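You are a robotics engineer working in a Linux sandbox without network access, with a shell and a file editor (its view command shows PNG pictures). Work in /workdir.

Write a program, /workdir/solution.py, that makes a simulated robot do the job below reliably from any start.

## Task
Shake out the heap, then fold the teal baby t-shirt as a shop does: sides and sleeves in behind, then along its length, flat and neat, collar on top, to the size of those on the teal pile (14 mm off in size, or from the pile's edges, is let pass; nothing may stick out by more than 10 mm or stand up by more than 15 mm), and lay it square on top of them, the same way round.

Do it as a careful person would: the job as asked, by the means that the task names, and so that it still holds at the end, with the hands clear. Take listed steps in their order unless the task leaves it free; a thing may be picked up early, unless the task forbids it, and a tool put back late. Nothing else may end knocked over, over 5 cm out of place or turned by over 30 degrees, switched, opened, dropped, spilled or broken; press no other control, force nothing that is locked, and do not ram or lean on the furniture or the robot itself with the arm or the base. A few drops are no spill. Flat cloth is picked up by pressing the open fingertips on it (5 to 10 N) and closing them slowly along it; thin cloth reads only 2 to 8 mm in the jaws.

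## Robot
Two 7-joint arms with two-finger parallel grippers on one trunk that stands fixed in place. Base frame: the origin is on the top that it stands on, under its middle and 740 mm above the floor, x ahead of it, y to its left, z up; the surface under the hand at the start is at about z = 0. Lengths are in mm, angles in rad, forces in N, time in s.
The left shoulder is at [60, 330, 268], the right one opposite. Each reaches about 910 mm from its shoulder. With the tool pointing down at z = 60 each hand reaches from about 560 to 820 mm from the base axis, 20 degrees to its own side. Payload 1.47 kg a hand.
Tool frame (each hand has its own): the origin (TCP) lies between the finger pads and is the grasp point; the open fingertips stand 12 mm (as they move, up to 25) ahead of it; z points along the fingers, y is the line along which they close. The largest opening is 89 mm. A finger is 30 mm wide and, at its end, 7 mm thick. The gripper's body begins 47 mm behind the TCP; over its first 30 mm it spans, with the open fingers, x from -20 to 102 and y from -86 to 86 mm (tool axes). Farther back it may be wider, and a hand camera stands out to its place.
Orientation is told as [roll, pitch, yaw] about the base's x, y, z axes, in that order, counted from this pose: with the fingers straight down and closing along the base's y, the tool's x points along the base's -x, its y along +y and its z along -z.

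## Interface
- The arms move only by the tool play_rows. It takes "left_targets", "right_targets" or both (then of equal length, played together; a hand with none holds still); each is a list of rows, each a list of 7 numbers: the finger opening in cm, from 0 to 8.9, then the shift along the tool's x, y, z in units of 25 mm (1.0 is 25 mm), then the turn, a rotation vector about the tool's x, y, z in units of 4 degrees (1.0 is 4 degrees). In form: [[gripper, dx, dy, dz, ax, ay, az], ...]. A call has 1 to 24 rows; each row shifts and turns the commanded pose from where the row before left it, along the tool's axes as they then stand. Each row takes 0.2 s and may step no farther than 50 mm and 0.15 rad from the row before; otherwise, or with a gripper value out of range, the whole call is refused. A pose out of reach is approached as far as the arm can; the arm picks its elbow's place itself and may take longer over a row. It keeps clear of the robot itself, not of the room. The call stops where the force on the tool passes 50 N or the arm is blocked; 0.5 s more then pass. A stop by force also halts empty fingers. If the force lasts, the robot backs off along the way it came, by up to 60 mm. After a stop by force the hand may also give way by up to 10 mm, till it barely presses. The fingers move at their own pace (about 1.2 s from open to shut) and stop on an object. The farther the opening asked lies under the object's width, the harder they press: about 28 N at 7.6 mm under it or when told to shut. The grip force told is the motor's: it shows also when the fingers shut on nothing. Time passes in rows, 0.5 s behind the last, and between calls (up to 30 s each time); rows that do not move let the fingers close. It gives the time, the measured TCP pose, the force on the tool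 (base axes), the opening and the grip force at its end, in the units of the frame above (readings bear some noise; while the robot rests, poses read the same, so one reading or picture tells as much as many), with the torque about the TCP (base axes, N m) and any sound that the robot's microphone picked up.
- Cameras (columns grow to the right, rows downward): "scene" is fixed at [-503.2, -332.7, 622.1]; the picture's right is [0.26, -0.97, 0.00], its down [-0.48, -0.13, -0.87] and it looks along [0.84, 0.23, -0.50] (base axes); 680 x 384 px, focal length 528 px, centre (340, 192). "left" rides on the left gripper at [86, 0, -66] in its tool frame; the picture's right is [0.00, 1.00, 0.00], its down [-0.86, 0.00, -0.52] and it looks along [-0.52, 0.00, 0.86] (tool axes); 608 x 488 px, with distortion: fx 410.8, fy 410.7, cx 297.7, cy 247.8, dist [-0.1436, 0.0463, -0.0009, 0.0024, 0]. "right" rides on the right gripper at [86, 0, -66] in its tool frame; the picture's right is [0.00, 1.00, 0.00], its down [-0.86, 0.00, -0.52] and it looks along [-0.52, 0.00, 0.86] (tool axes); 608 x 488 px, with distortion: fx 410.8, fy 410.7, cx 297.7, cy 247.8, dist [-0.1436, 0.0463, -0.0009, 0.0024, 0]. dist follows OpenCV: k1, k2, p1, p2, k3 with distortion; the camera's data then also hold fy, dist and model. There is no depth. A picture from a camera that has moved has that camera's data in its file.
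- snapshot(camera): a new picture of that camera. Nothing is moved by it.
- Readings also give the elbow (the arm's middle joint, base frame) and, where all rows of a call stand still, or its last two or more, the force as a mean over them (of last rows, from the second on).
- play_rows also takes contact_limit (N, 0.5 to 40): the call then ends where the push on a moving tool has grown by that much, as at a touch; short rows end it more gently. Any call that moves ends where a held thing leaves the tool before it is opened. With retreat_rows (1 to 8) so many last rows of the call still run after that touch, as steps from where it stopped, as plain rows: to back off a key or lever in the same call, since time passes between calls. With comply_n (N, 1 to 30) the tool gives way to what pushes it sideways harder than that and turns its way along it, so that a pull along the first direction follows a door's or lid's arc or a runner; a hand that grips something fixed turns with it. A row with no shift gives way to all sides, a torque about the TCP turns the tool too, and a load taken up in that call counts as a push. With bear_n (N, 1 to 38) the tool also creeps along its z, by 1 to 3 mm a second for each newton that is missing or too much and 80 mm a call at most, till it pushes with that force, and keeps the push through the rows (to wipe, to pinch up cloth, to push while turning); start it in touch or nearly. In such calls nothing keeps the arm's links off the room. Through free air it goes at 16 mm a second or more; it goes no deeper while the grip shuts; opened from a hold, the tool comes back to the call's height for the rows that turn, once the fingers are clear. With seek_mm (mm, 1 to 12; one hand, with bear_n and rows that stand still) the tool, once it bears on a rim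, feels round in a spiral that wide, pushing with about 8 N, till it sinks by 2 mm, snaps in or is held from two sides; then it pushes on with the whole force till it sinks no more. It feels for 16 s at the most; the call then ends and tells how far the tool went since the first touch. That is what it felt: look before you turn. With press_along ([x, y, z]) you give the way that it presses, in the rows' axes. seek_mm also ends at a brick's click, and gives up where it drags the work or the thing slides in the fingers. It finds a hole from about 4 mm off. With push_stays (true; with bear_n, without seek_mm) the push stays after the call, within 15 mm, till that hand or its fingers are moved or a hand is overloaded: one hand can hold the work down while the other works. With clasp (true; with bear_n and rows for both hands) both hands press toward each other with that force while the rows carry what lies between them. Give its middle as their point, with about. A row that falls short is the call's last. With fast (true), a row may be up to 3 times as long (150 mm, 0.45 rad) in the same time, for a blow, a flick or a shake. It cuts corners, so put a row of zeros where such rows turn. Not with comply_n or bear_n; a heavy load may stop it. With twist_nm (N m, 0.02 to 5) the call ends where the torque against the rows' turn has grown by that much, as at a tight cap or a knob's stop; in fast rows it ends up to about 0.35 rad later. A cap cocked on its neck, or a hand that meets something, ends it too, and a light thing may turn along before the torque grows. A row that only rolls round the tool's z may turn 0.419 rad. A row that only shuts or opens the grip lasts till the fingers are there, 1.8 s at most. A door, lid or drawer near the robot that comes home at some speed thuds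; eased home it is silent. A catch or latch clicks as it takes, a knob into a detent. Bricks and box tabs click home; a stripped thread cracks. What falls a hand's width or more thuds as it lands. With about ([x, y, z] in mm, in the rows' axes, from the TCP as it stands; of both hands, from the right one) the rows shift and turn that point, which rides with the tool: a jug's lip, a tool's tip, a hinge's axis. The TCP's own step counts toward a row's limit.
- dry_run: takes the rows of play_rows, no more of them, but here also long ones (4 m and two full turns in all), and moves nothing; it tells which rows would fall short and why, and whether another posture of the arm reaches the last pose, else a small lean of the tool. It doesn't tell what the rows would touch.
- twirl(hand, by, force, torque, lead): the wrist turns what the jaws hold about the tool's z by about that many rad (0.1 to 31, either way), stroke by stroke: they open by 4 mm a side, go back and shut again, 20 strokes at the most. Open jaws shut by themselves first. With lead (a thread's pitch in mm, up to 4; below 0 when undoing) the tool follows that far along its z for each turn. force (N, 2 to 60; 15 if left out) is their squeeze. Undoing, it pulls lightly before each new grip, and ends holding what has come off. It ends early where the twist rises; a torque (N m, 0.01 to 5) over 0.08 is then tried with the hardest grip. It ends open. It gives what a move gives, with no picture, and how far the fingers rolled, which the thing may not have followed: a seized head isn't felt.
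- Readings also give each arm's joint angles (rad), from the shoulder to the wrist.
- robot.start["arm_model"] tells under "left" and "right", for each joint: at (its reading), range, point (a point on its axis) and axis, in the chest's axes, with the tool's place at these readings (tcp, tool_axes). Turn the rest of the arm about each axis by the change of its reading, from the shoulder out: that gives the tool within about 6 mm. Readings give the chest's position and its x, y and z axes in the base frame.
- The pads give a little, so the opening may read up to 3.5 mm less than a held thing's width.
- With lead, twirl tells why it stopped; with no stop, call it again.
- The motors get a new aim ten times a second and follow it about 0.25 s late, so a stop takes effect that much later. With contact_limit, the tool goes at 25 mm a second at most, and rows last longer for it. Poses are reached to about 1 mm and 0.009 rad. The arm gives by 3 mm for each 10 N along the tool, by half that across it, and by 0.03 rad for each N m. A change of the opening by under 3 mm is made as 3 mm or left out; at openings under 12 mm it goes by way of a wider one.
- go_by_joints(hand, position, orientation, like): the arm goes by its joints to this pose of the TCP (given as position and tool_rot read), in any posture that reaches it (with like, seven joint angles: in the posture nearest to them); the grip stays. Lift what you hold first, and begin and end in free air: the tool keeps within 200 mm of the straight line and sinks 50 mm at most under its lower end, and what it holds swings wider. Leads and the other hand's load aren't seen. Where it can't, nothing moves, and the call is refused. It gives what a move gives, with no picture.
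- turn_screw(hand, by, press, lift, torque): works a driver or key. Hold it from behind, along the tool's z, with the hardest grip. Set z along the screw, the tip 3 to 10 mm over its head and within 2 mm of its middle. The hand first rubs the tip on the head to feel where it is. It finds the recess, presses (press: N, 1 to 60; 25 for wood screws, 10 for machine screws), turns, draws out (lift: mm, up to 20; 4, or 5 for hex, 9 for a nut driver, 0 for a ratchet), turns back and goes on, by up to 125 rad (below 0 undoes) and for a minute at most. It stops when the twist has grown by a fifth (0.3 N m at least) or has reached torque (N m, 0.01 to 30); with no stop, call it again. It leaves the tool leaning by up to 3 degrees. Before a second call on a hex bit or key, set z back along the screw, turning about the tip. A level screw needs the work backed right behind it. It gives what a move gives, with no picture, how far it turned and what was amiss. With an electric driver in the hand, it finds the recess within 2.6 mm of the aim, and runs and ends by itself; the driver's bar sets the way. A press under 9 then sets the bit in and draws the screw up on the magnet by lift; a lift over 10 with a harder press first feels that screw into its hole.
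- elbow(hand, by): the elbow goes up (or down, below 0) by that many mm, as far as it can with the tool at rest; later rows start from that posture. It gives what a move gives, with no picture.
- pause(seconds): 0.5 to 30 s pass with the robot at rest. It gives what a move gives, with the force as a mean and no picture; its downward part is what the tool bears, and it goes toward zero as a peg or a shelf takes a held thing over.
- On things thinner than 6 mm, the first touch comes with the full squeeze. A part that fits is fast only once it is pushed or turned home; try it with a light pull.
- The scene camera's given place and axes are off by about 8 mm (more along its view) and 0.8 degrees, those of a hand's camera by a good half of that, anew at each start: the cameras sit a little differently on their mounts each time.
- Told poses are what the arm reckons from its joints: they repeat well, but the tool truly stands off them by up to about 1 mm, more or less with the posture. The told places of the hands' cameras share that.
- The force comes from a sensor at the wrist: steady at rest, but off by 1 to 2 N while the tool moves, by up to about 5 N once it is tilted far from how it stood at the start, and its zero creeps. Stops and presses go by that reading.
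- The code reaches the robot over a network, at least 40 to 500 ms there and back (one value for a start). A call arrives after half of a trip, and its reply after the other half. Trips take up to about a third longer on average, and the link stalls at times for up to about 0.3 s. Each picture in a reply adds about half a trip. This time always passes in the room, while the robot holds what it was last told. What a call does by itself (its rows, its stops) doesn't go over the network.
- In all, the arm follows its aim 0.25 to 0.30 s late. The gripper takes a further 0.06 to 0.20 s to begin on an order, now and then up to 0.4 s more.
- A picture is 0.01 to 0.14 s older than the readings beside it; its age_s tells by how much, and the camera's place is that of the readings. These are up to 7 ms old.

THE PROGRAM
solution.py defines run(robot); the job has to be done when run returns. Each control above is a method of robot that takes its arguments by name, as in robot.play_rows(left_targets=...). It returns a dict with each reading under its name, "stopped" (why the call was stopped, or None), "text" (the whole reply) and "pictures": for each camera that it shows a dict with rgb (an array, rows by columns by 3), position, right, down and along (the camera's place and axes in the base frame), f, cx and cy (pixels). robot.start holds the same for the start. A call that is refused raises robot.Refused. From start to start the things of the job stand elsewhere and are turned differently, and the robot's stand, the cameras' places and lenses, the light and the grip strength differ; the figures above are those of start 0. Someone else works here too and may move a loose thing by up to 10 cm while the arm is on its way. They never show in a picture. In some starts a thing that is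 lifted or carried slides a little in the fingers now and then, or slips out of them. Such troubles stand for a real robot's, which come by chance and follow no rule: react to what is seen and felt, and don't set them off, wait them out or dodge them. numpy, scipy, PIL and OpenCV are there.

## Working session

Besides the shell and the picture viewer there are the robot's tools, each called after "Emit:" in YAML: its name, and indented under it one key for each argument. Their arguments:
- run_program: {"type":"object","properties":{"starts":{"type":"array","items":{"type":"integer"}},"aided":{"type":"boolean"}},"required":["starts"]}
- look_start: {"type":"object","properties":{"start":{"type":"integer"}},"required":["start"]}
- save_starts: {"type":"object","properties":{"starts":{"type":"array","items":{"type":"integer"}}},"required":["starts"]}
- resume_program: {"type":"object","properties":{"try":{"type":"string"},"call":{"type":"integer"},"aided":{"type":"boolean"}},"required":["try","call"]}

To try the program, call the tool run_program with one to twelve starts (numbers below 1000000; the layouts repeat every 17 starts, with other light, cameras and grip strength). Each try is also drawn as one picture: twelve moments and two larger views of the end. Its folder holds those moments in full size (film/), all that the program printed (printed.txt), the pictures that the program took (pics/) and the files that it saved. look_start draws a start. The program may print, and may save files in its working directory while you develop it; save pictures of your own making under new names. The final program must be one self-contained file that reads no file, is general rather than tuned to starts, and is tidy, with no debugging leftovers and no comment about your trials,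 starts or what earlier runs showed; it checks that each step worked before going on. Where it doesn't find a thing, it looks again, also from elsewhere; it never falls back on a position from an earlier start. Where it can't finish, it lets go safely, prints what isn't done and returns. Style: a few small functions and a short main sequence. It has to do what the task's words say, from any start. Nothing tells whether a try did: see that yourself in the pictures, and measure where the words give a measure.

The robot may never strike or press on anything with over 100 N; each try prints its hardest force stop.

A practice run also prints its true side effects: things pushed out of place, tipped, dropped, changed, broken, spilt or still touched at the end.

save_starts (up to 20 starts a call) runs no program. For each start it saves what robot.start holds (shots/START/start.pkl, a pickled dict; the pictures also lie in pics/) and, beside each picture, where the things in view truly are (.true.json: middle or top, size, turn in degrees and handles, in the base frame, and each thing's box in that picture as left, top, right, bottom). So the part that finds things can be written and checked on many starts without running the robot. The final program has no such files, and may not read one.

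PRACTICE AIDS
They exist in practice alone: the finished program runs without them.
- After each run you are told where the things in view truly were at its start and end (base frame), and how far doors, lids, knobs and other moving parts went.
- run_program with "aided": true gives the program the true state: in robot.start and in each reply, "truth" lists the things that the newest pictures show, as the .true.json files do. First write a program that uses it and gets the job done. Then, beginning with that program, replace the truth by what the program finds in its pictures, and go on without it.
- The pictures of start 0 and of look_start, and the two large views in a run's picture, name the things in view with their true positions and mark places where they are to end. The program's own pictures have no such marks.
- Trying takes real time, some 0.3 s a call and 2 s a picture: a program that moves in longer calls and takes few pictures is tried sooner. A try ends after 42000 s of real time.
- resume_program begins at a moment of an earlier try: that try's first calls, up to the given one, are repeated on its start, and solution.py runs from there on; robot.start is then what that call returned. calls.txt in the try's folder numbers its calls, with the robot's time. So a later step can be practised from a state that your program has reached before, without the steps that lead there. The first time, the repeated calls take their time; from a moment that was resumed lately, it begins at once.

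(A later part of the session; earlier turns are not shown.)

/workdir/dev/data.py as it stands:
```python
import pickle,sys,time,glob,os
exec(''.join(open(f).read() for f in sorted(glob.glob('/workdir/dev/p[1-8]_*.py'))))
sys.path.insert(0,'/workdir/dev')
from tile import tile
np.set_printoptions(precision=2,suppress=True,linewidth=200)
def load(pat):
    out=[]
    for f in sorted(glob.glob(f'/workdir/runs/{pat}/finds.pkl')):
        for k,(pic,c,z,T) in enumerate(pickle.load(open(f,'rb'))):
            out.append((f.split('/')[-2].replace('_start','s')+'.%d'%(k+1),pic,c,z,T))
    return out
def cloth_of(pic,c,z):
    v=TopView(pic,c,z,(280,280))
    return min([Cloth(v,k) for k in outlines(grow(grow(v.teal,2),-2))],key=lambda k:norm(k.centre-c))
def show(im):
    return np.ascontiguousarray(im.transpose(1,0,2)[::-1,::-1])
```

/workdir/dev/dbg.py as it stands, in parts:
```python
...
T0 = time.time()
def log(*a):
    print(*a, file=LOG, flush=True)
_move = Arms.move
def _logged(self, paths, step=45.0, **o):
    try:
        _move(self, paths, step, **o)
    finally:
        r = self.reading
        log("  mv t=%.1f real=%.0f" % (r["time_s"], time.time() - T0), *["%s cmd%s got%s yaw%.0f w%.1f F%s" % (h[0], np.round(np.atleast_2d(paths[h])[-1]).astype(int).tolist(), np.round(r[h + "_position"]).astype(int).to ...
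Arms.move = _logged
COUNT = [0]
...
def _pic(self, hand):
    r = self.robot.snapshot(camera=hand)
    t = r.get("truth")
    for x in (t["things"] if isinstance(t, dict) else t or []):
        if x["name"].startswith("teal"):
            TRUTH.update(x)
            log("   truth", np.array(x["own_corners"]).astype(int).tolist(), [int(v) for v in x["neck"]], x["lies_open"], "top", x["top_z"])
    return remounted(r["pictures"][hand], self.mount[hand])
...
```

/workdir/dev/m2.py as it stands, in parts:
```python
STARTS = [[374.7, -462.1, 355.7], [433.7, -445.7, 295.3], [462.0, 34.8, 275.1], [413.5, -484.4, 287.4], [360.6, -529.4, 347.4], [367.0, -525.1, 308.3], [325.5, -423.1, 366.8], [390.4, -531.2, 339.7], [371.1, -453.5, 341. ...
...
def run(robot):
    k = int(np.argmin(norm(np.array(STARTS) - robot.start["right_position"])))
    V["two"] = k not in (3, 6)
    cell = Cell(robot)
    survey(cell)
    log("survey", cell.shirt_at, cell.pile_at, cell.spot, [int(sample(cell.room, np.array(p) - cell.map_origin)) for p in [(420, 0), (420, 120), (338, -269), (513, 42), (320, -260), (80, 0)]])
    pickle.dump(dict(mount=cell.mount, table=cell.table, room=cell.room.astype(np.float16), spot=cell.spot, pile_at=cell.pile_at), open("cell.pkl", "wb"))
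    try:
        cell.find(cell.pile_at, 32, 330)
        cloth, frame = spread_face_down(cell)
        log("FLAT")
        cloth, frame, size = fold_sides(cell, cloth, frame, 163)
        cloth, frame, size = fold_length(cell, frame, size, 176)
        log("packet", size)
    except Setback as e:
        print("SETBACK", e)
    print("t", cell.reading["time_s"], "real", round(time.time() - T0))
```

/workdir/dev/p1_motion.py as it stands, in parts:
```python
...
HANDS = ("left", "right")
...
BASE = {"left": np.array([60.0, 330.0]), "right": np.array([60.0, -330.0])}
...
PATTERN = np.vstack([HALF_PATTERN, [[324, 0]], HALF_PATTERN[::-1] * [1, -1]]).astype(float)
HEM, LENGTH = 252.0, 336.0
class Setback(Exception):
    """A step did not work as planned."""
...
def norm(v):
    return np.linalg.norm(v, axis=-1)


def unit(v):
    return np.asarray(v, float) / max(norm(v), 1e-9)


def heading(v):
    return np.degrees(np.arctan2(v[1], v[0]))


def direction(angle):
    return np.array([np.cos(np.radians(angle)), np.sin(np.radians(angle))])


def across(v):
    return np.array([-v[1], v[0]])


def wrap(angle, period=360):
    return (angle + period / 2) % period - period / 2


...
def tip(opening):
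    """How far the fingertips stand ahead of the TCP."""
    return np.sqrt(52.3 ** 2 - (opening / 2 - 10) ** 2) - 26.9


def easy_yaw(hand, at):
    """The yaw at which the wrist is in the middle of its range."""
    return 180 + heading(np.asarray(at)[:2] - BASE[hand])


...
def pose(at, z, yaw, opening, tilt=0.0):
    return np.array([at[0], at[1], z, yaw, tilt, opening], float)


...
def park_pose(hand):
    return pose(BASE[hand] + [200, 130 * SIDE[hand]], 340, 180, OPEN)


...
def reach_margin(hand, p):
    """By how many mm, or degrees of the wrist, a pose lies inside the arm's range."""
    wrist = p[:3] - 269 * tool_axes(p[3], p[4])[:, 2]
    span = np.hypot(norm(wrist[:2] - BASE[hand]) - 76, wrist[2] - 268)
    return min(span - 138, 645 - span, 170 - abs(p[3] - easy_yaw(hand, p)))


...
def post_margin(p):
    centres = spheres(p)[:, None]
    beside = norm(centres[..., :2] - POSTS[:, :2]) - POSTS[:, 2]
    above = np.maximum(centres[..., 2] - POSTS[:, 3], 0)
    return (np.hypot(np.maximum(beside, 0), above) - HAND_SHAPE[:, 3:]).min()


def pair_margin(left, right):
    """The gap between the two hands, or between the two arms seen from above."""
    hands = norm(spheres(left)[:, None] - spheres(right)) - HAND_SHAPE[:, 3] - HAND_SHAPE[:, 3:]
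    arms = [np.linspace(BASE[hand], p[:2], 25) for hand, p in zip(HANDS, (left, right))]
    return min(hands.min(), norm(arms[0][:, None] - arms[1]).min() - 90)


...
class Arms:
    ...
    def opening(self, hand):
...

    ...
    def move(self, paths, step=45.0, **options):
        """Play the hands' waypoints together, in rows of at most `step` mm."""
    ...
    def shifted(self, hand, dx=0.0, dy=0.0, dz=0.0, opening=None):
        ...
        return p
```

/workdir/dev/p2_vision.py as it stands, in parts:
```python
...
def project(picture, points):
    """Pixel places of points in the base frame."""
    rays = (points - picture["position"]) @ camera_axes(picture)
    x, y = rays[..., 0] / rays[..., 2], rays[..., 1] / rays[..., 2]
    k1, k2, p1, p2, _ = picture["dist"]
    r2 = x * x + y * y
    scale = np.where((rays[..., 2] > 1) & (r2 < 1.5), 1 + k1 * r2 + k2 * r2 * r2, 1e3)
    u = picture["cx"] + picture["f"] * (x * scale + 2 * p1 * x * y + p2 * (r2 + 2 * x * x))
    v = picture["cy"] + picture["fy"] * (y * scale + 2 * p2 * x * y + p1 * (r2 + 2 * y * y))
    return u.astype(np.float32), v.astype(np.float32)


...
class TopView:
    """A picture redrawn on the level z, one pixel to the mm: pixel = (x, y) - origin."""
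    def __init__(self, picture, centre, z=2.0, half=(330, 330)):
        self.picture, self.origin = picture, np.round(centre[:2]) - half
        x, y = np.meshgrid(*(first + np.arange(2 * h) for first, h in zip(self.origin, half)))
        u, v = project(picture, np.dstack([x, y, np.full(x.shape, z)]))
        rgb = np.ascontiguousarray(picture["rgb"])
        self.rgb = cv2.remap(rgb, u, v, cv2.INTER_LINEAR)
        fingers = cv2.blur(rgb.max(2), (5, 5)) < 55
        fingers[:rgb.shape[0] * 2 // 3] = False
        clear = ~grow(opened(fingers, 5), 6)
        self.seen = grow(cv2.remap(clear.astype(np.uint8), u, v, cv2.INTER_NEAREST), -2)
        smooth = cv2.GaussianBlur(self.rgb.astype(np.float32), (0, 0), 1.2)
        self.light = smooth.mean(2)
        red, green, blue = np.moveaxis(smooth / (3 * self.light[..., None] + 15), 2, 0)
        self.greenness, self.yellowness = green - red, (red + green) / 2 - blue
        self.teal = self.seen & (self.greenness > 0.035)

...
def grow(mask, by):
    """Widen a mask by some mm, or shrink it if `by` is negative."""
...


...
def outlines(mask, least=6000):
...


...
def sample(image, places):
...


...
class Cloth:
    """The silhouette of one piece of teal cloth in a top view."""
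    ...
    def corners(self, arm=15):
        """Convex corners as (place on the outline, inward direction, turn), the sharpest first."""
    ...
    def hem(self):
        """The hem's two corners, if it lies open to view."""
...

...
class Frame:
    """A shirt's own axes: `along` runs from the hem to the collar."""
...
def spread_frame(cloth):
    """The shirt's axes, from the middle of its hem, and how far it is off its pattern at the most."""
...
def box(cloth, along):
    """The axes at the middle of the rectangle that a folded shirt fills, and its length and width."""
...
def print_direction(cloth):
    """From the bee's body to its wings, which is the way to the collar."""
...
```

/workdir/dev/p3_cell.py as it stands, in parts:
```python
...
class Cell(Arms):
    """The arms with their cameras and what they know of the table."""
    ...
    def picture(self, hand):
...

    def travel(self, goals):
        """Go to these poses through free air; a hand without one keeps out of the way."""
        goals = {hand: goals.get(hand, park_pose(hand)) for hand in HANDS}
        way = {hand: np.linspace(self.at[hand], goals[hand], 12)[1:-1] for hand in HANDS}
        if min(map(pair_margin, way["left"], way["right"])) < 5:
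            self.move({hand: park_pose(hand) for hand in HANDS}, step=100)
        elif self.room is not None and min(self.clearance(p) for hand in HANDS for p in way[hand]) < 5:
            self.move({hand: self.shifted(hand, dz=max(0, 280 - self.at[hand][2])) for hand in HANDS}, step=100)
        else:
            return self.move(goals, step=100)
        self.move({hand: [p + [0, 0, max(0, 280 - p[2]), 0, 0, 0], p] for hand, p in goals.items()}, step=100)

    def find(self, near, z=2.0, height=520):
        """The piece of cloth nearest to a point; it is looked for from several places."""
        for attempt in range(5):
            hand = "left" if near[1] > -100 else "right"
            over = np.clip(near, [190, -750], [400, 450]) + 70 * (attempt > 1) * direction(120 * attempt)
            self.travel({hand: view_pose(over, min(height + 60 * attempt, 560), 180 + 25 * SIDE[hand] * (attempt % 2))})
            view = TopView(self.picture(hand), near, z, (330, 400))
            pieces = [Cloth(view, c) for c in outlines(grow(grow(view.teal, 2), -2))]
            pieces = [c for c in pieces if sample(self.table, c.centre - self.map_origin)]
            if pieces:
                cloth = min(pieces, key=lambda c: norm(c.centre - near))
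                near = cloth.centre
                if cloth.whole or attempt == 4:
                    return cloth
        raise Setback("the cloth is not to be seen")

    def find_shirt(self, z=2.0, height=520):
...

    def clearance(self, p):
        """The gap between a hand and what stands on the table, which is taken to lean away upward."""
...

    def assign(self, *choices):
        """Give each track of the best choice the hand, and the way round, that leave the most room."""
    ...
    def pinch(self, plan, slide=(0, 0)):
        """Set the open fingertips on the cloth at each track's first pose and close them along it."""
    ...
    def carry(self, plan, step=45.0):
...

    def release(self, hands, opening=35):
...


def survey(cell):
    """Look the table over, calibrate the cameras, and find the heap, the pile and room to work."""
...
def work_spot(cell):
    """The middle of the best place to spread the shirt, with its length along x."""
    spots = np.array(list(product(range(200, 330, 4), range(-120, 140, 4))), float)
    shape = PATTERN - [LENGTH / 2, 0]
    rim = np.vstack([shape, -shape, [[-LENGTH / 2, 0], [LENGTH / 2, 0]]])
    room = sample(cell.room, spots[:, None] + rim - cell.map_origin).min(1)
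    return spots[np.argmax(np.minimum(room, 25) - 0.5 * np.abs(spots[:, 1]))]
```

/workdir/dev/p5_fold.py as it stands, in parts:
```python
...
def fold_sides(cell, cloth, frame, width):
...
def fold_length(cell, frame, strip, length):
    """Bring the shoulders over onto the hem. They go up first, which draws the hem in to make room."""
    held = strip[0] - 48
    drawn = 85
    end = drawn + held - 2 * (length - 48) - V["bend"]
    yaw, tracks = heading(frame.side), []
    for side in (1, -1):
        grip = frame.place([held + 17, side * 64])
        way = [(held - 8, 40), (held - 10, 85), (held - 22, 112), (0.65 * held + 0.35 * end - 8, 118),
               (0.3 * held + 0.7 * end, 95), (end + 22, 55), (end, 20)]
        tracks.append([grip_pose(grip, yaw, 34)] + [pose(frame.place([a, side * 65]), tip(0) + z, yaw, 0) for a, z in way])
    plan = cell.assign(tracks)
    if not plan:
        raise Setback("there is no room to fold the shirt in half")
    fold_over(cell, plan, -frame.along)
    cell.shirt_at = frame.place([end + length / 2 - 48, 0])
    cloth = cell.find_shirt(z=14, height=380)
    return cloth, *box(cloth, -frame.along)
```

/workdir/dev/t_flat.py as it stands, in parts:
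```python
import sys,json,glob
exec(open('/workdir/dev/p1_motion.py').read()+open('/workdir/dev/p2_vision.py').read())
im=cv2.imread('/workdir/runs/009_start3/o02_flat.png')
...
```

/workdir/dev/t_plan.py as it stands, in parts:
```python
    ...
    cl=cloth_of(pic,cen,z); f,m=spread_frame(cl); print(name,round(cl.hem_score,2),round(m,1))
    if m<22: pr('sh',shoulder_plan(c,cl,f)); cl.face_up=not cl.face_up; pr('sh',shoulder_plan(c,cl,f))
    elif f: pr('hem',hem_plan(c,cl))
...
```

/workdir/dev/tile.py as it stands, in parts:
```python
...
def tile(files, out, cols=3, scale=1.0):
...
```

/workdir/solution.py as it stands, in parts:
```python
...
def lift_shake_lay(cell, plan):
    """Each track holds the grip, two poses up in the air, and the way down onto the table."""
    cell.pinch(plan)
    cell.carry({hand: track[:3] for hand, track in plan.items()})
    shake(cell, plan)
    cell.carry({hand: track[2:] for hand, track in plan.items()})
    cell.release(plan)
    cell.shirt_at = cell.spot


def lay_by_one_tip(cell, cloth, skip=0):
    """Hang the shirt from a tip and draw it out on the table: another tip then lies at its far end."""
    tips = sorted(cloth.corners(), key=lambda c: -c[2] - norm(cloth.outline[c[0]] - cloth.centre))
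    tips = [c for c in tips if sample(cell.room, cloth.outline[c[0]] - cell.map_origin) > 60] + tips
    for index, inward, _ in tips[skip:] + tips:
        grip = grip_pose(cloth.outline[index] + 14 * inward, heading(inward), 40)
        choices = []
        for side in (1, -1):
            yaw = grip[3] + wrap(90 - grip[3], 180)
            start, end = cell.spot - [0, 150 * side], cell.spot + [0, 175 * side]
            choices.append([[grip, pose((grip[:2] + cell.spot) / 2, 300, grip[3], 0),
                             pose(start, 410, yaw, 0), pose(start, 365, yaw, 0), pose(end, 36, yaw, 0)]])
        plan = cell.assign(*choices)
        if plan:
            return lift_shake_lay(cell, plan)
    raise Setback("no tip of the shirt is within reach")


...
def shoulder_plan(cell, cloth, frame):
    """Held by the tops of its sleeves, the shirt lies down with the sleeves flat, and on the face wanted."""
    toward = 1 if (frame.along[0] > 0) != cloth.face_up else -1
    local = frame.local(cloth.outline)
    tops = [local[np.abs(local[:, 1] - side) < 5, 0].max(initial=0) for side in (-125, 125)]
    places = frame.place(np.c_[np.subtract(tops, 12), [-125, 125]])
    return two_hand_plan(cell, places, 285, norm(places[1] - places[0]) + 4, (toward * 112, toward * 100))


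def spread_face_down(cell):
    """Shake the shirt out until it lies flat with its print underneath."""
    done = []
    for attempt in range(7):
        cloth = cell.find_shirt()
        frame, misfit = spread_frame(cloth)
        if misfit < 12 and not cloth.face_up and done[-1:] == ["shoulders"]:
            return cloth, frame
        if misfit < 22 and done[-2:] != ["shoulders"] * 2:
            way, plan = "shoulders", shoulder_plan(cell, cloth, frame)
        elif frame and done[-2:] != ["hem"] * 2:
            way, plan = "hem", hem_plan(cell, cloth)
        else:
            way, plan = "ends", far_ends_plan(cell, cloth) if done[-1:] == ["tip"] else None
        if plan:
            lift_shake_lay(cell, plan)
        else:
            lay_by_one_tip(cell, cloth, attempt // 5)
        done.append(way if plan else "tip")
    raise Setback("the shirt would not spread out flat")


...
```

View /workdir/tmp/t.png

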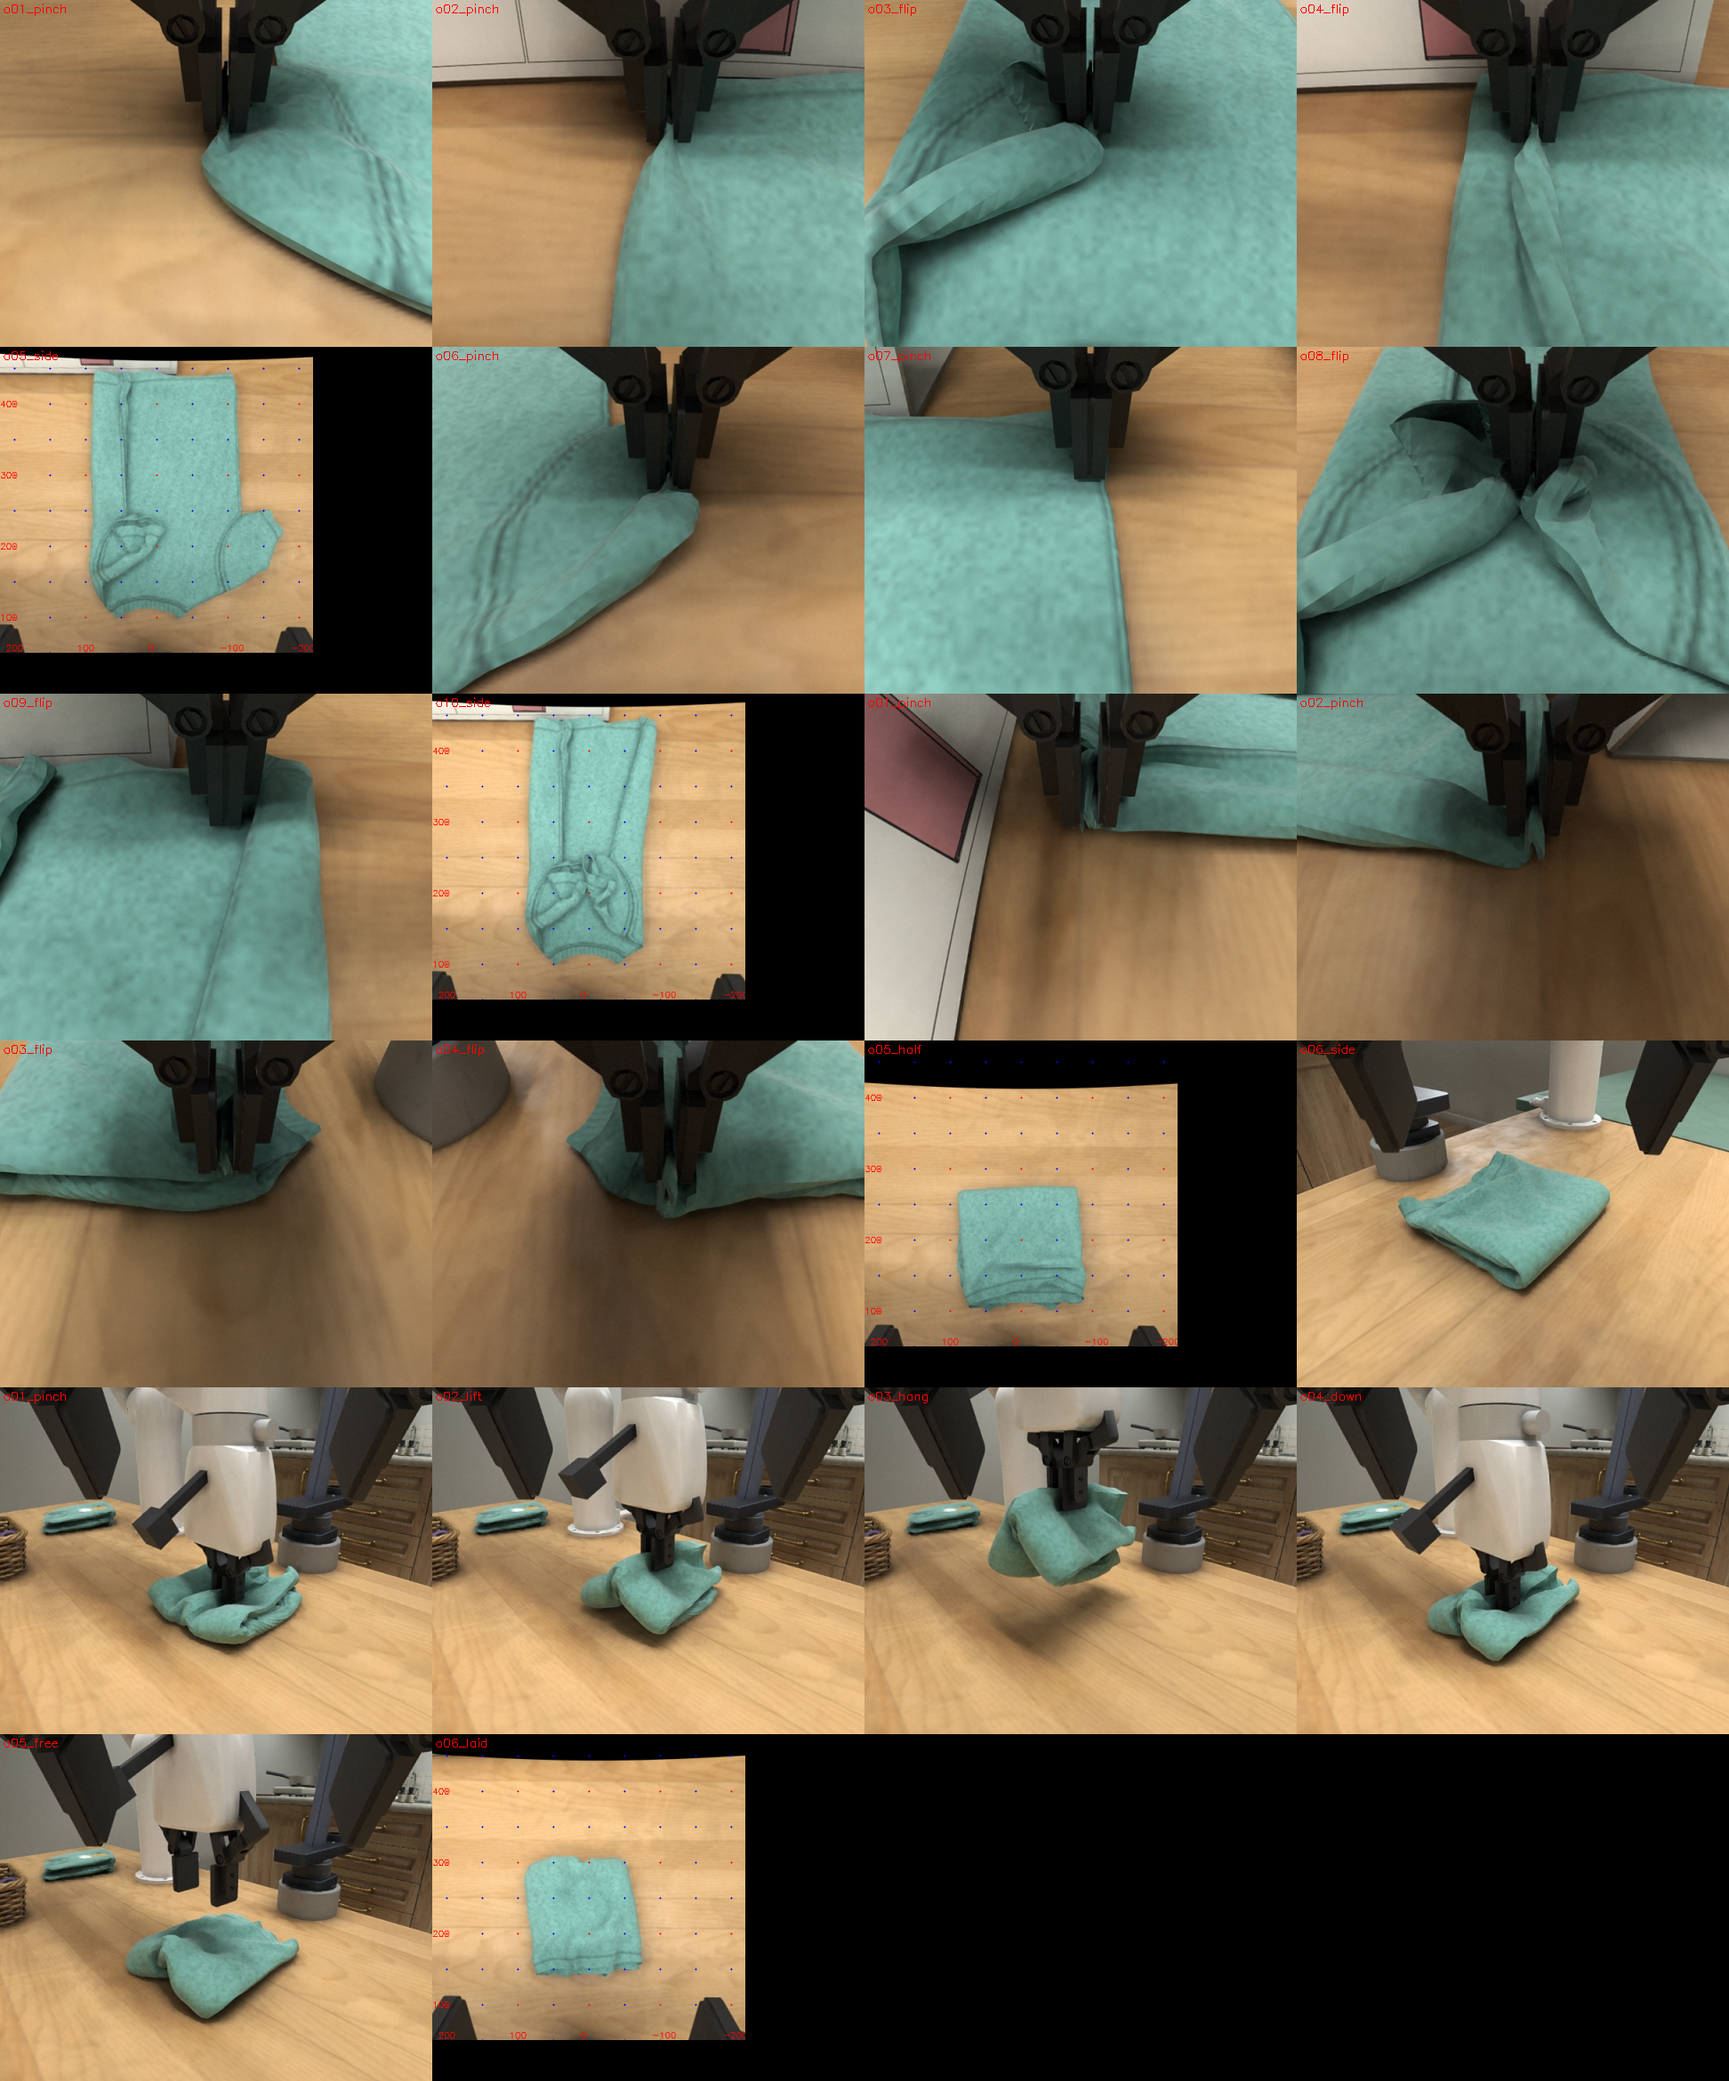

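```bash
cd /workdir; python3 - <<'E'
import re
s=open('dev/p1_motion.py').read()
s=s.replace('''    return min(span - 138, 645 - span, 170 - abs(p[3] - easy_yaw(hand, p)))''','''    mast = norm(np.linspace(BASE[hand], p[:2], 25)).min() - 75
    return min(span - 138, 645 - span, mast, 170 - abs(p[3] - easy_yaw(hand, p)))''')
open('dev/p1_motion.py','w').write(s)
E
cat > dev/p4_unfold.py <<'E'


# ---------------------------------------------------------------- shaking out

def grip_pose(at, yaw, opening):
    return pose(at, tip(opening) + 0.5, yaw, opening)


def shake(cell, hands):
    flicks = V["flicks"] + [(0, 0, 0)] * 3
    cell.move({hand: [cell.shifted(hand, *flick) for flick in flicks] for hand in hands}, step=145)


def lift_shake_lay(cell, plan):
    """Each track holds the grip, two poses up in the air, and the way down onto the table."""
    cell.pinch(plan)
    cell.carry({hand: track[:3] for hand, track in plan.items()})
    shake(cell, plan)
    cell.carry({hand: track[2:] for hand, track in plan.items()})
    cell.release(plan)
    cell.shirt_at = cell.spot


def one_tip_plan(cell, cloth, skip):
    """Hang the shirt from a tip and draw it out on the table: another tip then lies at its far end."""
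    tips = [(cloth.outline[i], inward) for i, inward, turn in cloth.corners() if turn > 55]
    tips.sort(key=lambda t: norm(t[0] - cell.spot - V["bias"]) - 2 * norm(t[0] - cloth.centre))
    for at, inward in tips[skip:] + tips:
        grip = grip_pose(at + 16 * inward, heading(inward), 36)
        yaw, choices = grip[3] + wrap(90 - grip[3], 180), []
        for side in (1, -1):
            start, end = cell.spot - [0, 165 * side], cell.spot + [0, 185 * side]
            choices.append([[grip, pose((grip[:2] + cell.spot) / 2, 300, grip[3], 0), pose(cell.spot, 440, yaw, 0),
                             pose(start, 400, yaw, 0), pose(start, 365, yaw, 0), pose(end, 34, yaw, 0)]])
        plan = cell.assign(*choices)
        if plan:
            return plan
    raise Setback("no tip of the shirt is within reach")


def two_hand_plan(cell, places, drop, span, toward=-1):
    """Tracks that lay out what hangs `drop` mm below two grips, drawing it along x or against it."""
    choices, middle = [], places.mean(0)
    turn = wrap(90 - heading(places[1] - places[0]), 180)
    for skew, inset in product((0, 35, -35), (0, 10)):
        start = cell.spot - [toward * (LENGTH / 2 + 4 - inset), 0]
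        end = start + [toward * (drop + 8 - 2 * inset), 0]
        choices.append([])
        for place in places:
            yaw = heading(middle - place)
            aside = -span / 2 * direction(yaw + turn)
            way = [(cell.spot, drop + 110), (start, drop + 60), (start, drop + 22), (end, 31)]
            choices[-1].append([grip_pose(place, yaw + skew, 32), pose(place + (cell.spot - middle) / 2, 0.7 * drop, yaw, 0)]
                               + [pose(at + aside, z, yaw + turn, 0) for at, z in way])
    return cell.assign(*choices)


def two_tips_plan(cell, cloth, third):
    """Take the two far ends, or the tip that lies off their line with the end that is farther from it."""
    hull = cv2.convexHull(cloth.outline.astype(np.float32))[:, 0]
    spans = norm(hull[:, None] - hull)
    pair = list(np.unravel_index(spans.argmax(), spans.shape))
    if third:
        off = np.argmax(spans[pair].sum(0) * (spans[pair].min(0) > 130))
        pair = [off, pair[spans[pair, off].argmax()]]
    places = np.array([at + 16 * unit(cloth.points[norm(cloth.points - at) < 40].mean(0) - at) for at in hull[pair]])
    span = norm(places[1] - places[0])
    return two_hand_plan(cell, places, 260, span) if span > 200 else None


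def hem_plan(cell, cloth):
    ends = cloth.hem()
    along = unit(ends[1] - ends[0])
    places = ends + 13 * np.outer([1, -1], along) + 11 * across(along)
    return two_hand_plan(cell, places, LENGTH - 14, HEM - 32)


def shoulder_plan(cell, cloth, frame):
    """Held by the tops of its sleeves, the shirt lies down with the sleeves flat, and on the face wanted."""
    toward = 1 if (frame.along[0] > 0) != cloth.face_up else -1
    local, sides = frame.local(cloth.outline), (-V["shoulder"], V["shoulder"])
    tops = [local[np.abs(local[:, 1] - side) < 5, 0].max(initial=0) for side in sides]
    places = frame.place(np.c_[np.subtract(tops, 12), sides])
    return two_hand_plan(cell, places, 282, norm(places[1] - places[0]) + 4, toward)


def spread_face_down(cell):
    """Shake the shirt out until it lies flat with its print underneath."""
    done = []
    for attempt in range(V["lays"]):
        cloth = cell.find_shirt()
        frame, misfit = spread_frame(cloth)
        last = done[-1] if done else None
        if misfit < 12 and not cloth.face_up and last == "shoulders":
            return cloth, frame
        if misfit < 22 and done[-2:] != ["shoulders"] * 2:
            way, plan = "shoulders", shoulder_plan(cell, cloth, frame)
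        elif frame and done[-2:] != ["hem"] * 2:
            way, plan = "hem", hem_plan(cell, cloth)
        elif last and done[-3:] != ["tips"] * 3:
            way, plan = "tips", two_tips_plan(cell, cloth, last != "tip")
        else:
            plan = None
        done.append(way if plan else "tip")
        log("WAY", done[-1])
        lift_shake_lay(cell, plan or one_tip_plan(cell, cloth, attempt // 5))
    raise Setback("the shirt would not spread out flat")
E
cat > dev/p6_stack.py <<'E'


# ---------------------------------------------------------------- stacking

def print_height(first, second):
    """The height of the print, from where it shows in two top views."""
    cameras = [cloth.view.picture["position"] for cloth in (first, second)]
    rays = [np.r_[cloth.yellow.mean(0), cloth.view.level] - at for cloth, at in zip((first, second), cameras)]
    reach = np.linalg.lstsq(np.transpose([rays[0], -rays[1]]), cameras[1] - cameras[0], rcond=None)[0]
    return cameras[0][2] + reach[0] * rays[0][2]


def measure_pile(cell):
    """The axes, the size and the height of the pile's top shirt."""
    aside = cell.find(cell.pile_at + [110, 0], 30, 380)
    above = cell.find(aside.centre, 30, 330)
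    top = print_height(aside, above)
    cloth = cell.pieces(above.view.picture, above.centre, top - 14)[0]
    cell.pile_at = cloth.centre
    return *box(cloth, print_direction(cloth)), top


def carry_track(hand, packet, pile, top):
    """From a grip in the packet's middle, round the arm's base, to the pile."""
    ends = np.array([packet.origin, pile.origin]) - BASE[hand]
    turn = wrap(heading(pile.along) - heading(packet.along))
    return ends, turn


def stack_plan(cell, packet, pile, top):
    hand = min(HANDS, key=lambda h: norm(pile.origin - BASE[h]))
    ends = np.array([packet.origin, pile.origin]) - BASE[hand]
    choices = []
    for turn in wrap(heading(pile.along) - heading(packet.along)) + np.array([0, 360, -360]):
        yaw = heading(packet.along)
        track = [grip_pose(packet.origin, yaw, V["tent"]) + [0, 0, V["tent_dz"], 0, 0, 0]]
        for share in np.linspace(0, 1, 9):
            radius = np.interp(share, (0, 1), norm(ends)) + 40 * np.sin(np.pi * share)
            at = BASE[hand] + radius * direction(np.interp(share, (0, 1), heading(ends.T)))
            track.append(pose(at, 220, yaw + share * turn, 0))
        choices.append([track + [pose(pile.origin, top + tip(0) + 22, yaw + turn, 0)]])
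    return cell.assign(*choices)


def smooth(cell, hand, opening):
    """Set the fingertips down till they press, and open them along the cloth."""
    cell.move({hand: cell.shifted(hand, dz=-40)}, step=3, contact_limit=4)
    width = max(cell.opening(hand), 10)
    cell.move({hand: [cell.shifted(hand, dz=tip(w) - tip(width), opening=w) for w in np.linspace(width, opening, 7)[1:]]})
    cell.move({hand: cell.shifted(hand, dz=110)})


def stack(cell, packet, pile, top):
    plan = stack_plan(cell, packet, pile, top)
    if not plan:
        raise Setback("the pile is out of reach")
    cell.pinch(plan)
    cell.carry(plan, step=30)
    for hand in plan:
        smooth(cell, hand, V["spread"])
E
python3 - <<'E'
s=open('/workdir/dev/p6_stack.py').read()
a=s.index('def carry_track'); b=s.index('def stack_plan')
s=s[:a]+s[b:]
open('/workdir/dev/p6_stack.py','w').write(s)
s=open('/workdir/dev/p2_vision.py').read()
s=s.replace("self.picture, self.origin = picture, np.round(centre[:2]) - half","self.picture, self.origin, self.level = picture, np.round(centre[:2]) - half, z")
open('/workdir/dev/p2_vision.py','w').write(s)
s=open('/workdir/dev/p3_cell.py').read()
old=s[s.index("            view = TopView(self.picture(hand), near, z, (330, 400))"):s.index("        raise Setback(\"the cloth is not to be seen\")")]
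new='''            for cloth in self.pieces(self.picture(hand), near, z)[:1]:
                near = cloth.centre
                if cloth.whole or attempt == 4:
                    return cloth
'''
s=s.replace(old,new)
s=s.replace('''    def find(self, near''','''    def pieces(self, picture, near, z):
        """The pieces of cloth on the table that a picture shows, the nearest to a point first."""
        view = TopView(picture, near, z, (330, 400))
        pieces = [Cloth(view, c) for c in outlines(grow(grow(view.teal, 2), -2))]
        return sorted((c for c in pieces if sample(self.table, c.centre - self.map_origin)),
                      key=lambda c: norm(c.centre - near))

    def find(self, near''')
s=s.replace('''        """Go to these poses through free air; a hand without one keeps out of the way."""
        goals = {hand: goals.get(hand, park_pose(hand)) for hand in HANDS}
''','''        """Go to these poses through free air; a hand without one keeps out of the way."""
        goals = {hand: goals.get(hand, park_pose(hand)) for hand in HANDS}
        try:
            self.travel_to(goals, 100)
        except Setback:
            self.travel_to(goals, 45)

    def travel_to(self, goals, step):
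''')
a=s.index("    def travel_to"); b=s.index("    def pieces")
s=s[:a]+s[a:b].replace("step=100","step")+s[b:]
open('/workdir/dev/p3_cell.py','w').write(s)
s=open('/workdir/dev/dbg.py').read()
s=s.replace('''        _move(self, paths, step, **o)
    finally:''','''        _move(self, paths, step, **o)
    except Setback as e:
        log("  SETBACK", e, self.reading["text"][:900])
        raise
    finally:''')
s=s.replace('''x["lies_open"], "top", x["top_z"])''','''x["lies_open"], "top", x["top_z"], "corners", np.array(x["corners"]).astype(int).tolist())''')
open('/workdir/dev/dbg.py','w').write(s)
E
cat > dev/m3.py <<'E'
V = dict(short=10, sleeve_z=10, two=True, bend=28, bias=[0, 0], shoulder=125, lays=7, tent=46, tent_dz=2.5, spread=66,
         flicks=[(0, 0, 70), (0, 0, -50), (0, 0, 70), (0, 0, -50), (0, 0, 70), (0, 0, -50)])
def run(robot):
    k = int(np.argmin(norm(np.array(STARTS) - robot.start["right_position"])))
    V["two"] = k % 2 == 0
    if k in (9, 10, 11, 12):
        V["bias"] = [0, -250]
    if k in (3, 4, 7, 8, 11, 12):
        V["flicks"] = [(55, 0, 30), (-55, 0, 30), (55, 0, 30), (-55, 0, 30), (0, 0, 70), (0, 0, -50), (0, 0, 70), (0, 0, -50)]
    if k % 3 == 0:
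        V["shoulder"] = 140
    log(k, V)
    cell = Cell(robot)
    survey(cell)
    log("survey", cell.shirt_at, cell.pile_at, cell.spot, [int(sample(cell.room, np.array(p) - cell.map_origin)) for p in [(420, 0), (420, 120), (338, -269), (513, 42), (320, -260), (80, 0)]])
    pickle.dump(dict(mount=cell.mount, table=cell.table, room=cell.room.astype(np.float16), spot=cell.spot, pile_at=cell.pile_at), open("cell.pkl", "wb"))
    try:
        pile, pile_size, top = measure_pile(cell)
        log("pile", pile.origin, heading(pile.along), pile_size, top)
        cloth, frame = spread_face_down(cell)
        log("FLAT")
        cloth, frame, size = fold_sides(cell, cloth, frame, pile_size[1])
        cloth, frame, size = fold_length(cell, frame, size, pile_size[0])
        log("packet", size)
        stack(cell, frame, pile, top)
        cell.find(pile.origin, top + 6, 330)
    except Setback as e:
        print("SETBACK", e)
    print("t", cell.reading["time_s"], "real", round(time.time() - T0))
E
cat dev/t_plan.py; grep -h survey runs/019_*/log.txt
```

```text
exec(open('/workdir/dev/data.py').read())
ims=[]
for s in (0,7):
    P=pickle.load(open(f'/workdir/runs/017_start{s}/pics.pkl','rb'))
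    Q={h:[p[1] for p in P if p[0]==h] for h in HANDS}
    Q={h:[Q[h][i] for i in (0,1,3,4)] for h in HANDS}
    class R:
        start=pickle.load(open(f'/workdir/shots/{s}/start.pkl','rb'))
        def snapshot(self,camera): return dict(pictures={camera:Q[camera].pop(0)})
    c=Cell(R()); c.travel=lambda g:None
    survey(c); print(c.shirt_at,c.pile_at,c.spot,[int(sample(c.room,np.array(p)-c.map_origin)) for p in [(420,0),(420,120),(338,-269),(513,42),(320,-260),(80,0),(100,110)]])
    im=np.dstack([np.clip(c.room*4,0,255),c.table*80,c.room*0]).astype(np.uint8)
    cv2.polylines(im,[(PATTERN-[168,0]+c.spot-c.map_origin).astype(np.int32)],True,(255,255,255),2)
    ims.append(show(im))
0 and pickle.dump(dict(room=c.room,spot=c.spot),open('/workdir/tmp/room.pkl','wb'))
c.room=pickle.load(open('/workdir/tmp/room.pkl','rb'))['room']
def pr(t,p):
    if p: return
    print('  ',t,round(c.least))
    for h,q in c.best.items():
        print('     ',h,q[0,:4].round(),'reach',[int(reach_margin(h,x)) for x in q],'post',[int(post_margin(x)) for x in q],'room',[int(c.clearance(x)) for x in q])
    if len(c.best)==2: print('      pair',[int(pair_margin(a,b)) for a,b in zip(c.best['left'],c.best['right'])])
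lift_shake_lay=lambda cell,plan:pr('tip',plan)
for name,pic,cen,z,T in load('018_start[04]'):
    if name[3:] not in 's0.1 s0.2 s0.4 s0.5 s0.11 s0.12 s0.14 s4.2 s4.8'.split(): continue
    cl=cloth_of(pic,cen,z); f,m=spread_frame(cl); print(name,round(cl.hem_score,2),round(m,1))
    if m<22: pr('sh',shoulder_plan(c,cl,f)); cl.face_up=not cl.face_up; pr('sh',shoulder_plan(c,cl,f))
    elif f: pr('hem',hem_plan(c,cl))
    else: lay_by_one_tip(c,cl); pr('ends',far_ends_plan(c,cl))
tile(ims,'/workdir/tmp/t.png',3,0.35)
V = dict(short=10, sleeve_z=10, two=True, bend=28)
c.room=pickle.load(open('/workdir/tmp/room.pkl','rb'))['room']; c.spot=np.array([242.,0])
class Fake: pass
fold_over=lambda cell,plan,way:print('ok',round(c.least),{h[0]:q[[0,-1],:5].round().astype(int).tolist() for h,q in plan.items()})
for sgn in (1,-1):
    f=Frame(c.spot-[sgn*168,0],[sgn,0]); cl=Fake(); P=f.place(PATTERN)
    cl.outline=np.concatenate([np.linspace(a,b,60) for a,b in zip(P,np.roll(P,-1,0))])
    for side in (1,-1):
        try: fold_side(c,cl,f,side,81)
        except Setback as e: pr(e,None)
    c.find_shirt=lambda **k:1/0
    try: fold_length(c,f,[336,163],176)
    except Setback as e: pr(e,None)
    except ZeroDivisionError: pass
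survey [ 126.9237435  -106.01213172] [ 245.30485762 -575.9480737 ] [244.   0.] [13, 12, 12, -80, 32, 25]
survey [ 125.70344828 -105.02241379] [ 173.37323944 -534.25211268] [252.   0.] [11, 11, 12, -24, 32, 7]
survey [ 125.96623794 -108.22347267] [ 164.79973822 -528.7526178 ] [252.   0.] [12, 12, 12, -26, 32, 6]
survey [ 122.65430017 -102.86509275] [ 212.51452991 -596.10940171] [240. -24.] [10, 10, 10, -24, 29, 29]
survey [ 126.97743056 -105.25      ] [ 200.30514096 -482.13598673] [244.   0.] [12, 11, 13, -26, 32, 25]
survey [ 124.37521815 -105.2478185 ] [ 162.59548611 -493.92361111] [252.   0.] [11, 11, 9, -26, 29, 9]
```

```bash
cd /workdir; sed -i 's/np.minimum(room, 25) - 0.5 \* np.abs(spots\[:, 1\])/np.minimum(room, 25) - 1.5 * np.abs(spots[:, 1])/' dev/p3_cell.py
cat > dev/t_plan.py <<'E'
exec(open('/workdir/dev/data.py').read())
exec(open('/workdir/dev/m3.py').read().split('def run')[0])
log=print
def cell_of(run):
    s=int(run.split('start')[1])%17
    class R: start=pickle.load(open(f'/workdir/shots/{s}/start.pkl','rb'))
    c=Cell(R()); c.__dict__.update(pickle.load(open(f'/workdir/runs/{run}/cell.pkl','rb'))); c.room=c.room.astype(float); c.spot=work_spot(c); return c
def pr(t,p):
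    if p: print('  ok',t,round(c.least),{h[0]:q[[0,-1],:5].round().astype(int).tolist() for h,q in p.items()}); return
    print('  FAIL',t,round(c.least))
    for h,q in c.best.items():
        print('     ',h,q[0,:4].round(),'reach',[int(reach_margin(h,x)) for x in q],'post',[int(post_margin(x)) for x in q],'room',[int(c.clearance(x)) for x in q])
    if len(c.best)==2: print('      pair',[int(pair_margin(a,b)) for a,b in zip(c.best['left'],c.best['right'])])
if __name__=='__main__':
  for s in (1,3,4):
    c=cell_of(f'019_start{s}'); print(c.spot)
    for name,pic,cen,z,T in load(f'019_start{s}')[:7]:
        t0=time.time()
        cl=cloth_of(pic,cen,z); f,m=spread_frame(cl); print(name,round(cl.hem_score,2),round(m,1))
        if name.endswith('.1'):
            pile,size=box(cl,print_direction(cl))
            for a in (1,-1): pr('stack',stack_plan(c,Frame([250+a*40,0],[a,0]),pile,40))
        elif name.endswith('.2'):
            for b in ([0,0],[0,-250]): V['bias']=b; pr('tip',one_tip_plan(c,cl,0))
        elif m<22: pr('sh',shoulder_plan(c,cl,f)); cl.face_up=not cl.face_up; pr('sh',shoulder_plan(c,cl,f))
        elif f: pr('hem',hem_plan(c,cl))
        else: pr('ends',two_tips_plan(c,cl,name.endswith('.4')))
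    print(time.time()-t0)
E
python3 dev/t_plan.py
```

```text
[252.   0.]
019s1.1 0 inf
  FAIL stack -88
      right [290.   0.  27. 180.] reach [114, 114, 132, 149, 167, 155, 137, 120, 102, 85, 42] post [152, 202, 277, 266, 253, 235, 213, 187, 154, 118, 118] room [56, 120, 88, 131, 53, -38, -15, 61, 15, -43, -87]
  FAIL stack -88
      right [210.   0.  27. 180.] reach [104, 104, 100, 97, 93, 89, 85, 82, 78, 74, 42] post [75, 122, 208, 243, 236, 223, 203, 179, 150, 118, 118] room [75, 122, 145, 144, 38, -6, 7, 63, 21, -43, -87]
019s1.2 0 inf
  ok tip 83 {'r': [[202, -72, 25, 212, 0], [252, 185, 34, 270, 0]]}
  ok tip 30 {'l': [[203, -149, 25, 127, 0], [252, 185, 34, 90, 0]]}
019s1.3 0 inf
  ok ends 14 {'r': [[194, -90, 26, 260, 0], [156, -152, 32, 270, -8]], 'l': [[246, 215, 26, 260, 4], [156, 152, 32, 270, 8]]}
019s1.4 0 inf
  ok ends 3 {'r': [[278, -117, 26, 282, 0], [156, -153, 32, 270, -8]], 'l': [[400, 171, 26, 282, 0], [156, 153, 32, 270, 8]]}
019s1.5 0.52 inf
  ok ends 13 {'r': [[239, -101, 26, 266, 0], [166, -170, 32, 270, -8]], 'l': [[260, 243, 26, 266, 4], [166, 170, 32, 270, 8]]}
019s1.6 0.9 65.5
  ok hem 1 {'l': [[161, 109, 26, 270, 0], [104, 110, 31, 270, 0]], 'r': [[163, -115, 26, 90, 0], [104, -110, 31, 90, 0]]}
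019s1.7 0.79 28.9
  ok hem 1 {'l': [[124, 114, 26, 268, 0], [104, 110, 31, 270, 0]], 'r': [[118, -111, 26, 88, 0], [104, -110, 31, 90, 0]]}
0.17208147048950195
[252.   0.]
019s3.1 0 inf
  FAIL stack -80
      right [290.   0.  27. 360.] reach [45, 45, 32, 20, 8, -3, -15, -28, -40, -52, -52] post [94, 149, 227, 227, 205, 169, 170, 145, 119, 96, 96] room [94, 149, 128, 142, 48, -26, 12, 58, 9, -35, -79]
  FAIL stack -80
      right [210.   0.  27. 180.] reach [104, 104, 140, 163, 127, 91, 55, 19, -16, -52, -52] post [75, 122, 211, 235, 231, 222, 202, 132, 101, 96, 96] room [75, 122, 124, 105, 82, -11, 11, 82, 23, -35, -79]
019s3.2 0 inf
  ok tip 83 {'r': [[202, -71, 25, 212, 0], [252, 185, 34, 270, 0]]}
  ok tip 30 {'l': [[202, -150, 25, 117, 0], [252, 185, 34, 90, 0]]}
019s3.3 0 inf
  ok ends 12 {'r': [[296, -93, 26, 102, 0], [156, -152, 32, 90, 8]], 'l': [[231, 209, 26, 102, -4], [156, 152, 32, 90, -8]]}
019s3.4 0.36 inf
  FAIL ends -4
      right [ 379. -164.   26.  265.] reach [112, 119, 120, 104, 104, 17] post [243, 181, 170, 291, 286, 65] room [69, 143, 170, 172, 159, 65]
      left [408. 162.  26. 265.] reach [59, 54, 39, 55, 55, 17] post [271, 208, 154, 289, 284, 44] room [-3, 124, 154, 93, 81, 44]
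      pair [155, 155, 155, 155, 155, 127]
019s3.5 0.18 inf
  ok ends 10 {'r': [[348, -120, 26, 108, 0], [156, -168, 32, 90, 8]], 'l': [[244, 207, 26, 108, 0], [156, 168, 32, 90, -8]]}
019s3.6 0.36 inf
  ok ends -2 {'r': [[393, -173, 26, 296, 0], [166, -188, 32, 270, -8]], 'l': [[222, 171, 26, 116, 0], [166, 188, 32, 90, -8]]}
019s3.7 0.57 inf
  ok ends 12 {'r': [[216, -133, 26, 262, 0], [156, -166, 32, 270, -8]], 'l': [[262, 203, 26, 262, 0], [156, 166, 32, 270, 8]]}
0.1512451171875
[212.   0.]
019s4.1 0 inf
  FAIL stack -76
      right [290.   0.  27. 360.] reach [45, 45, 33, 21, 10, -1, -13, -24, -36, -47, -47] post [94, 149, 232, 246, 233, 207, 216, 198, 180, 163, 163] room [60, 138, 106, 129, 54, -40, 12, 88, 23, -32, -76]
  FAIL stack -76
      right [210.   0.  27. 180.] reach [104, 104, 139, 164, 129, 93, 58, 22, -12, -47, -47] post [75, 122, 216, 253, 259, 258, 248, 189, 165, 163, 163] room [50, 122, 104, 90, 90, -8, -9, 62, 25, -32, -76]
019s4.2 0 inf
  ok tip 0 {'r': [[201, -69, 25, 215, 0], [212, 185, 34, 270, 0]]}
  ok tip 0 {'r': [[201, -69, 25, 215, 0], [212, 185, 34, 270, 0]]}
0.08974027633666992
```

```bash
cd /workdir; cat > dev/t_room.py <<'E'
exec(open('/workdir/dev/data.py').read())
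ims=[]
for f in sorted(glob.glob(f'/workdir/runs/{sys.argv[1]}/cell.pkl')):
    d=pickle.load(open(f,'rb')); room=d['room'].astype(float); o=Cell.MAP_CENTRE-Cell.MAP_HALF
    im=np.dstack([np.clip(room*4,0,255),d['table']*80,(room>0)*120]).astype(np.uint8)
    cv2.polylines(im,[(PATTERN-[168,0]+d['spot']-o).astype(np.int32)],True,(0,255,255),2)
    ims.append(show(im))
tile(ims,'/workdir/tmp/t.png',3,0.4)
E
python3 dev/t_room.py '019_*'
```

```text
(no output)
```

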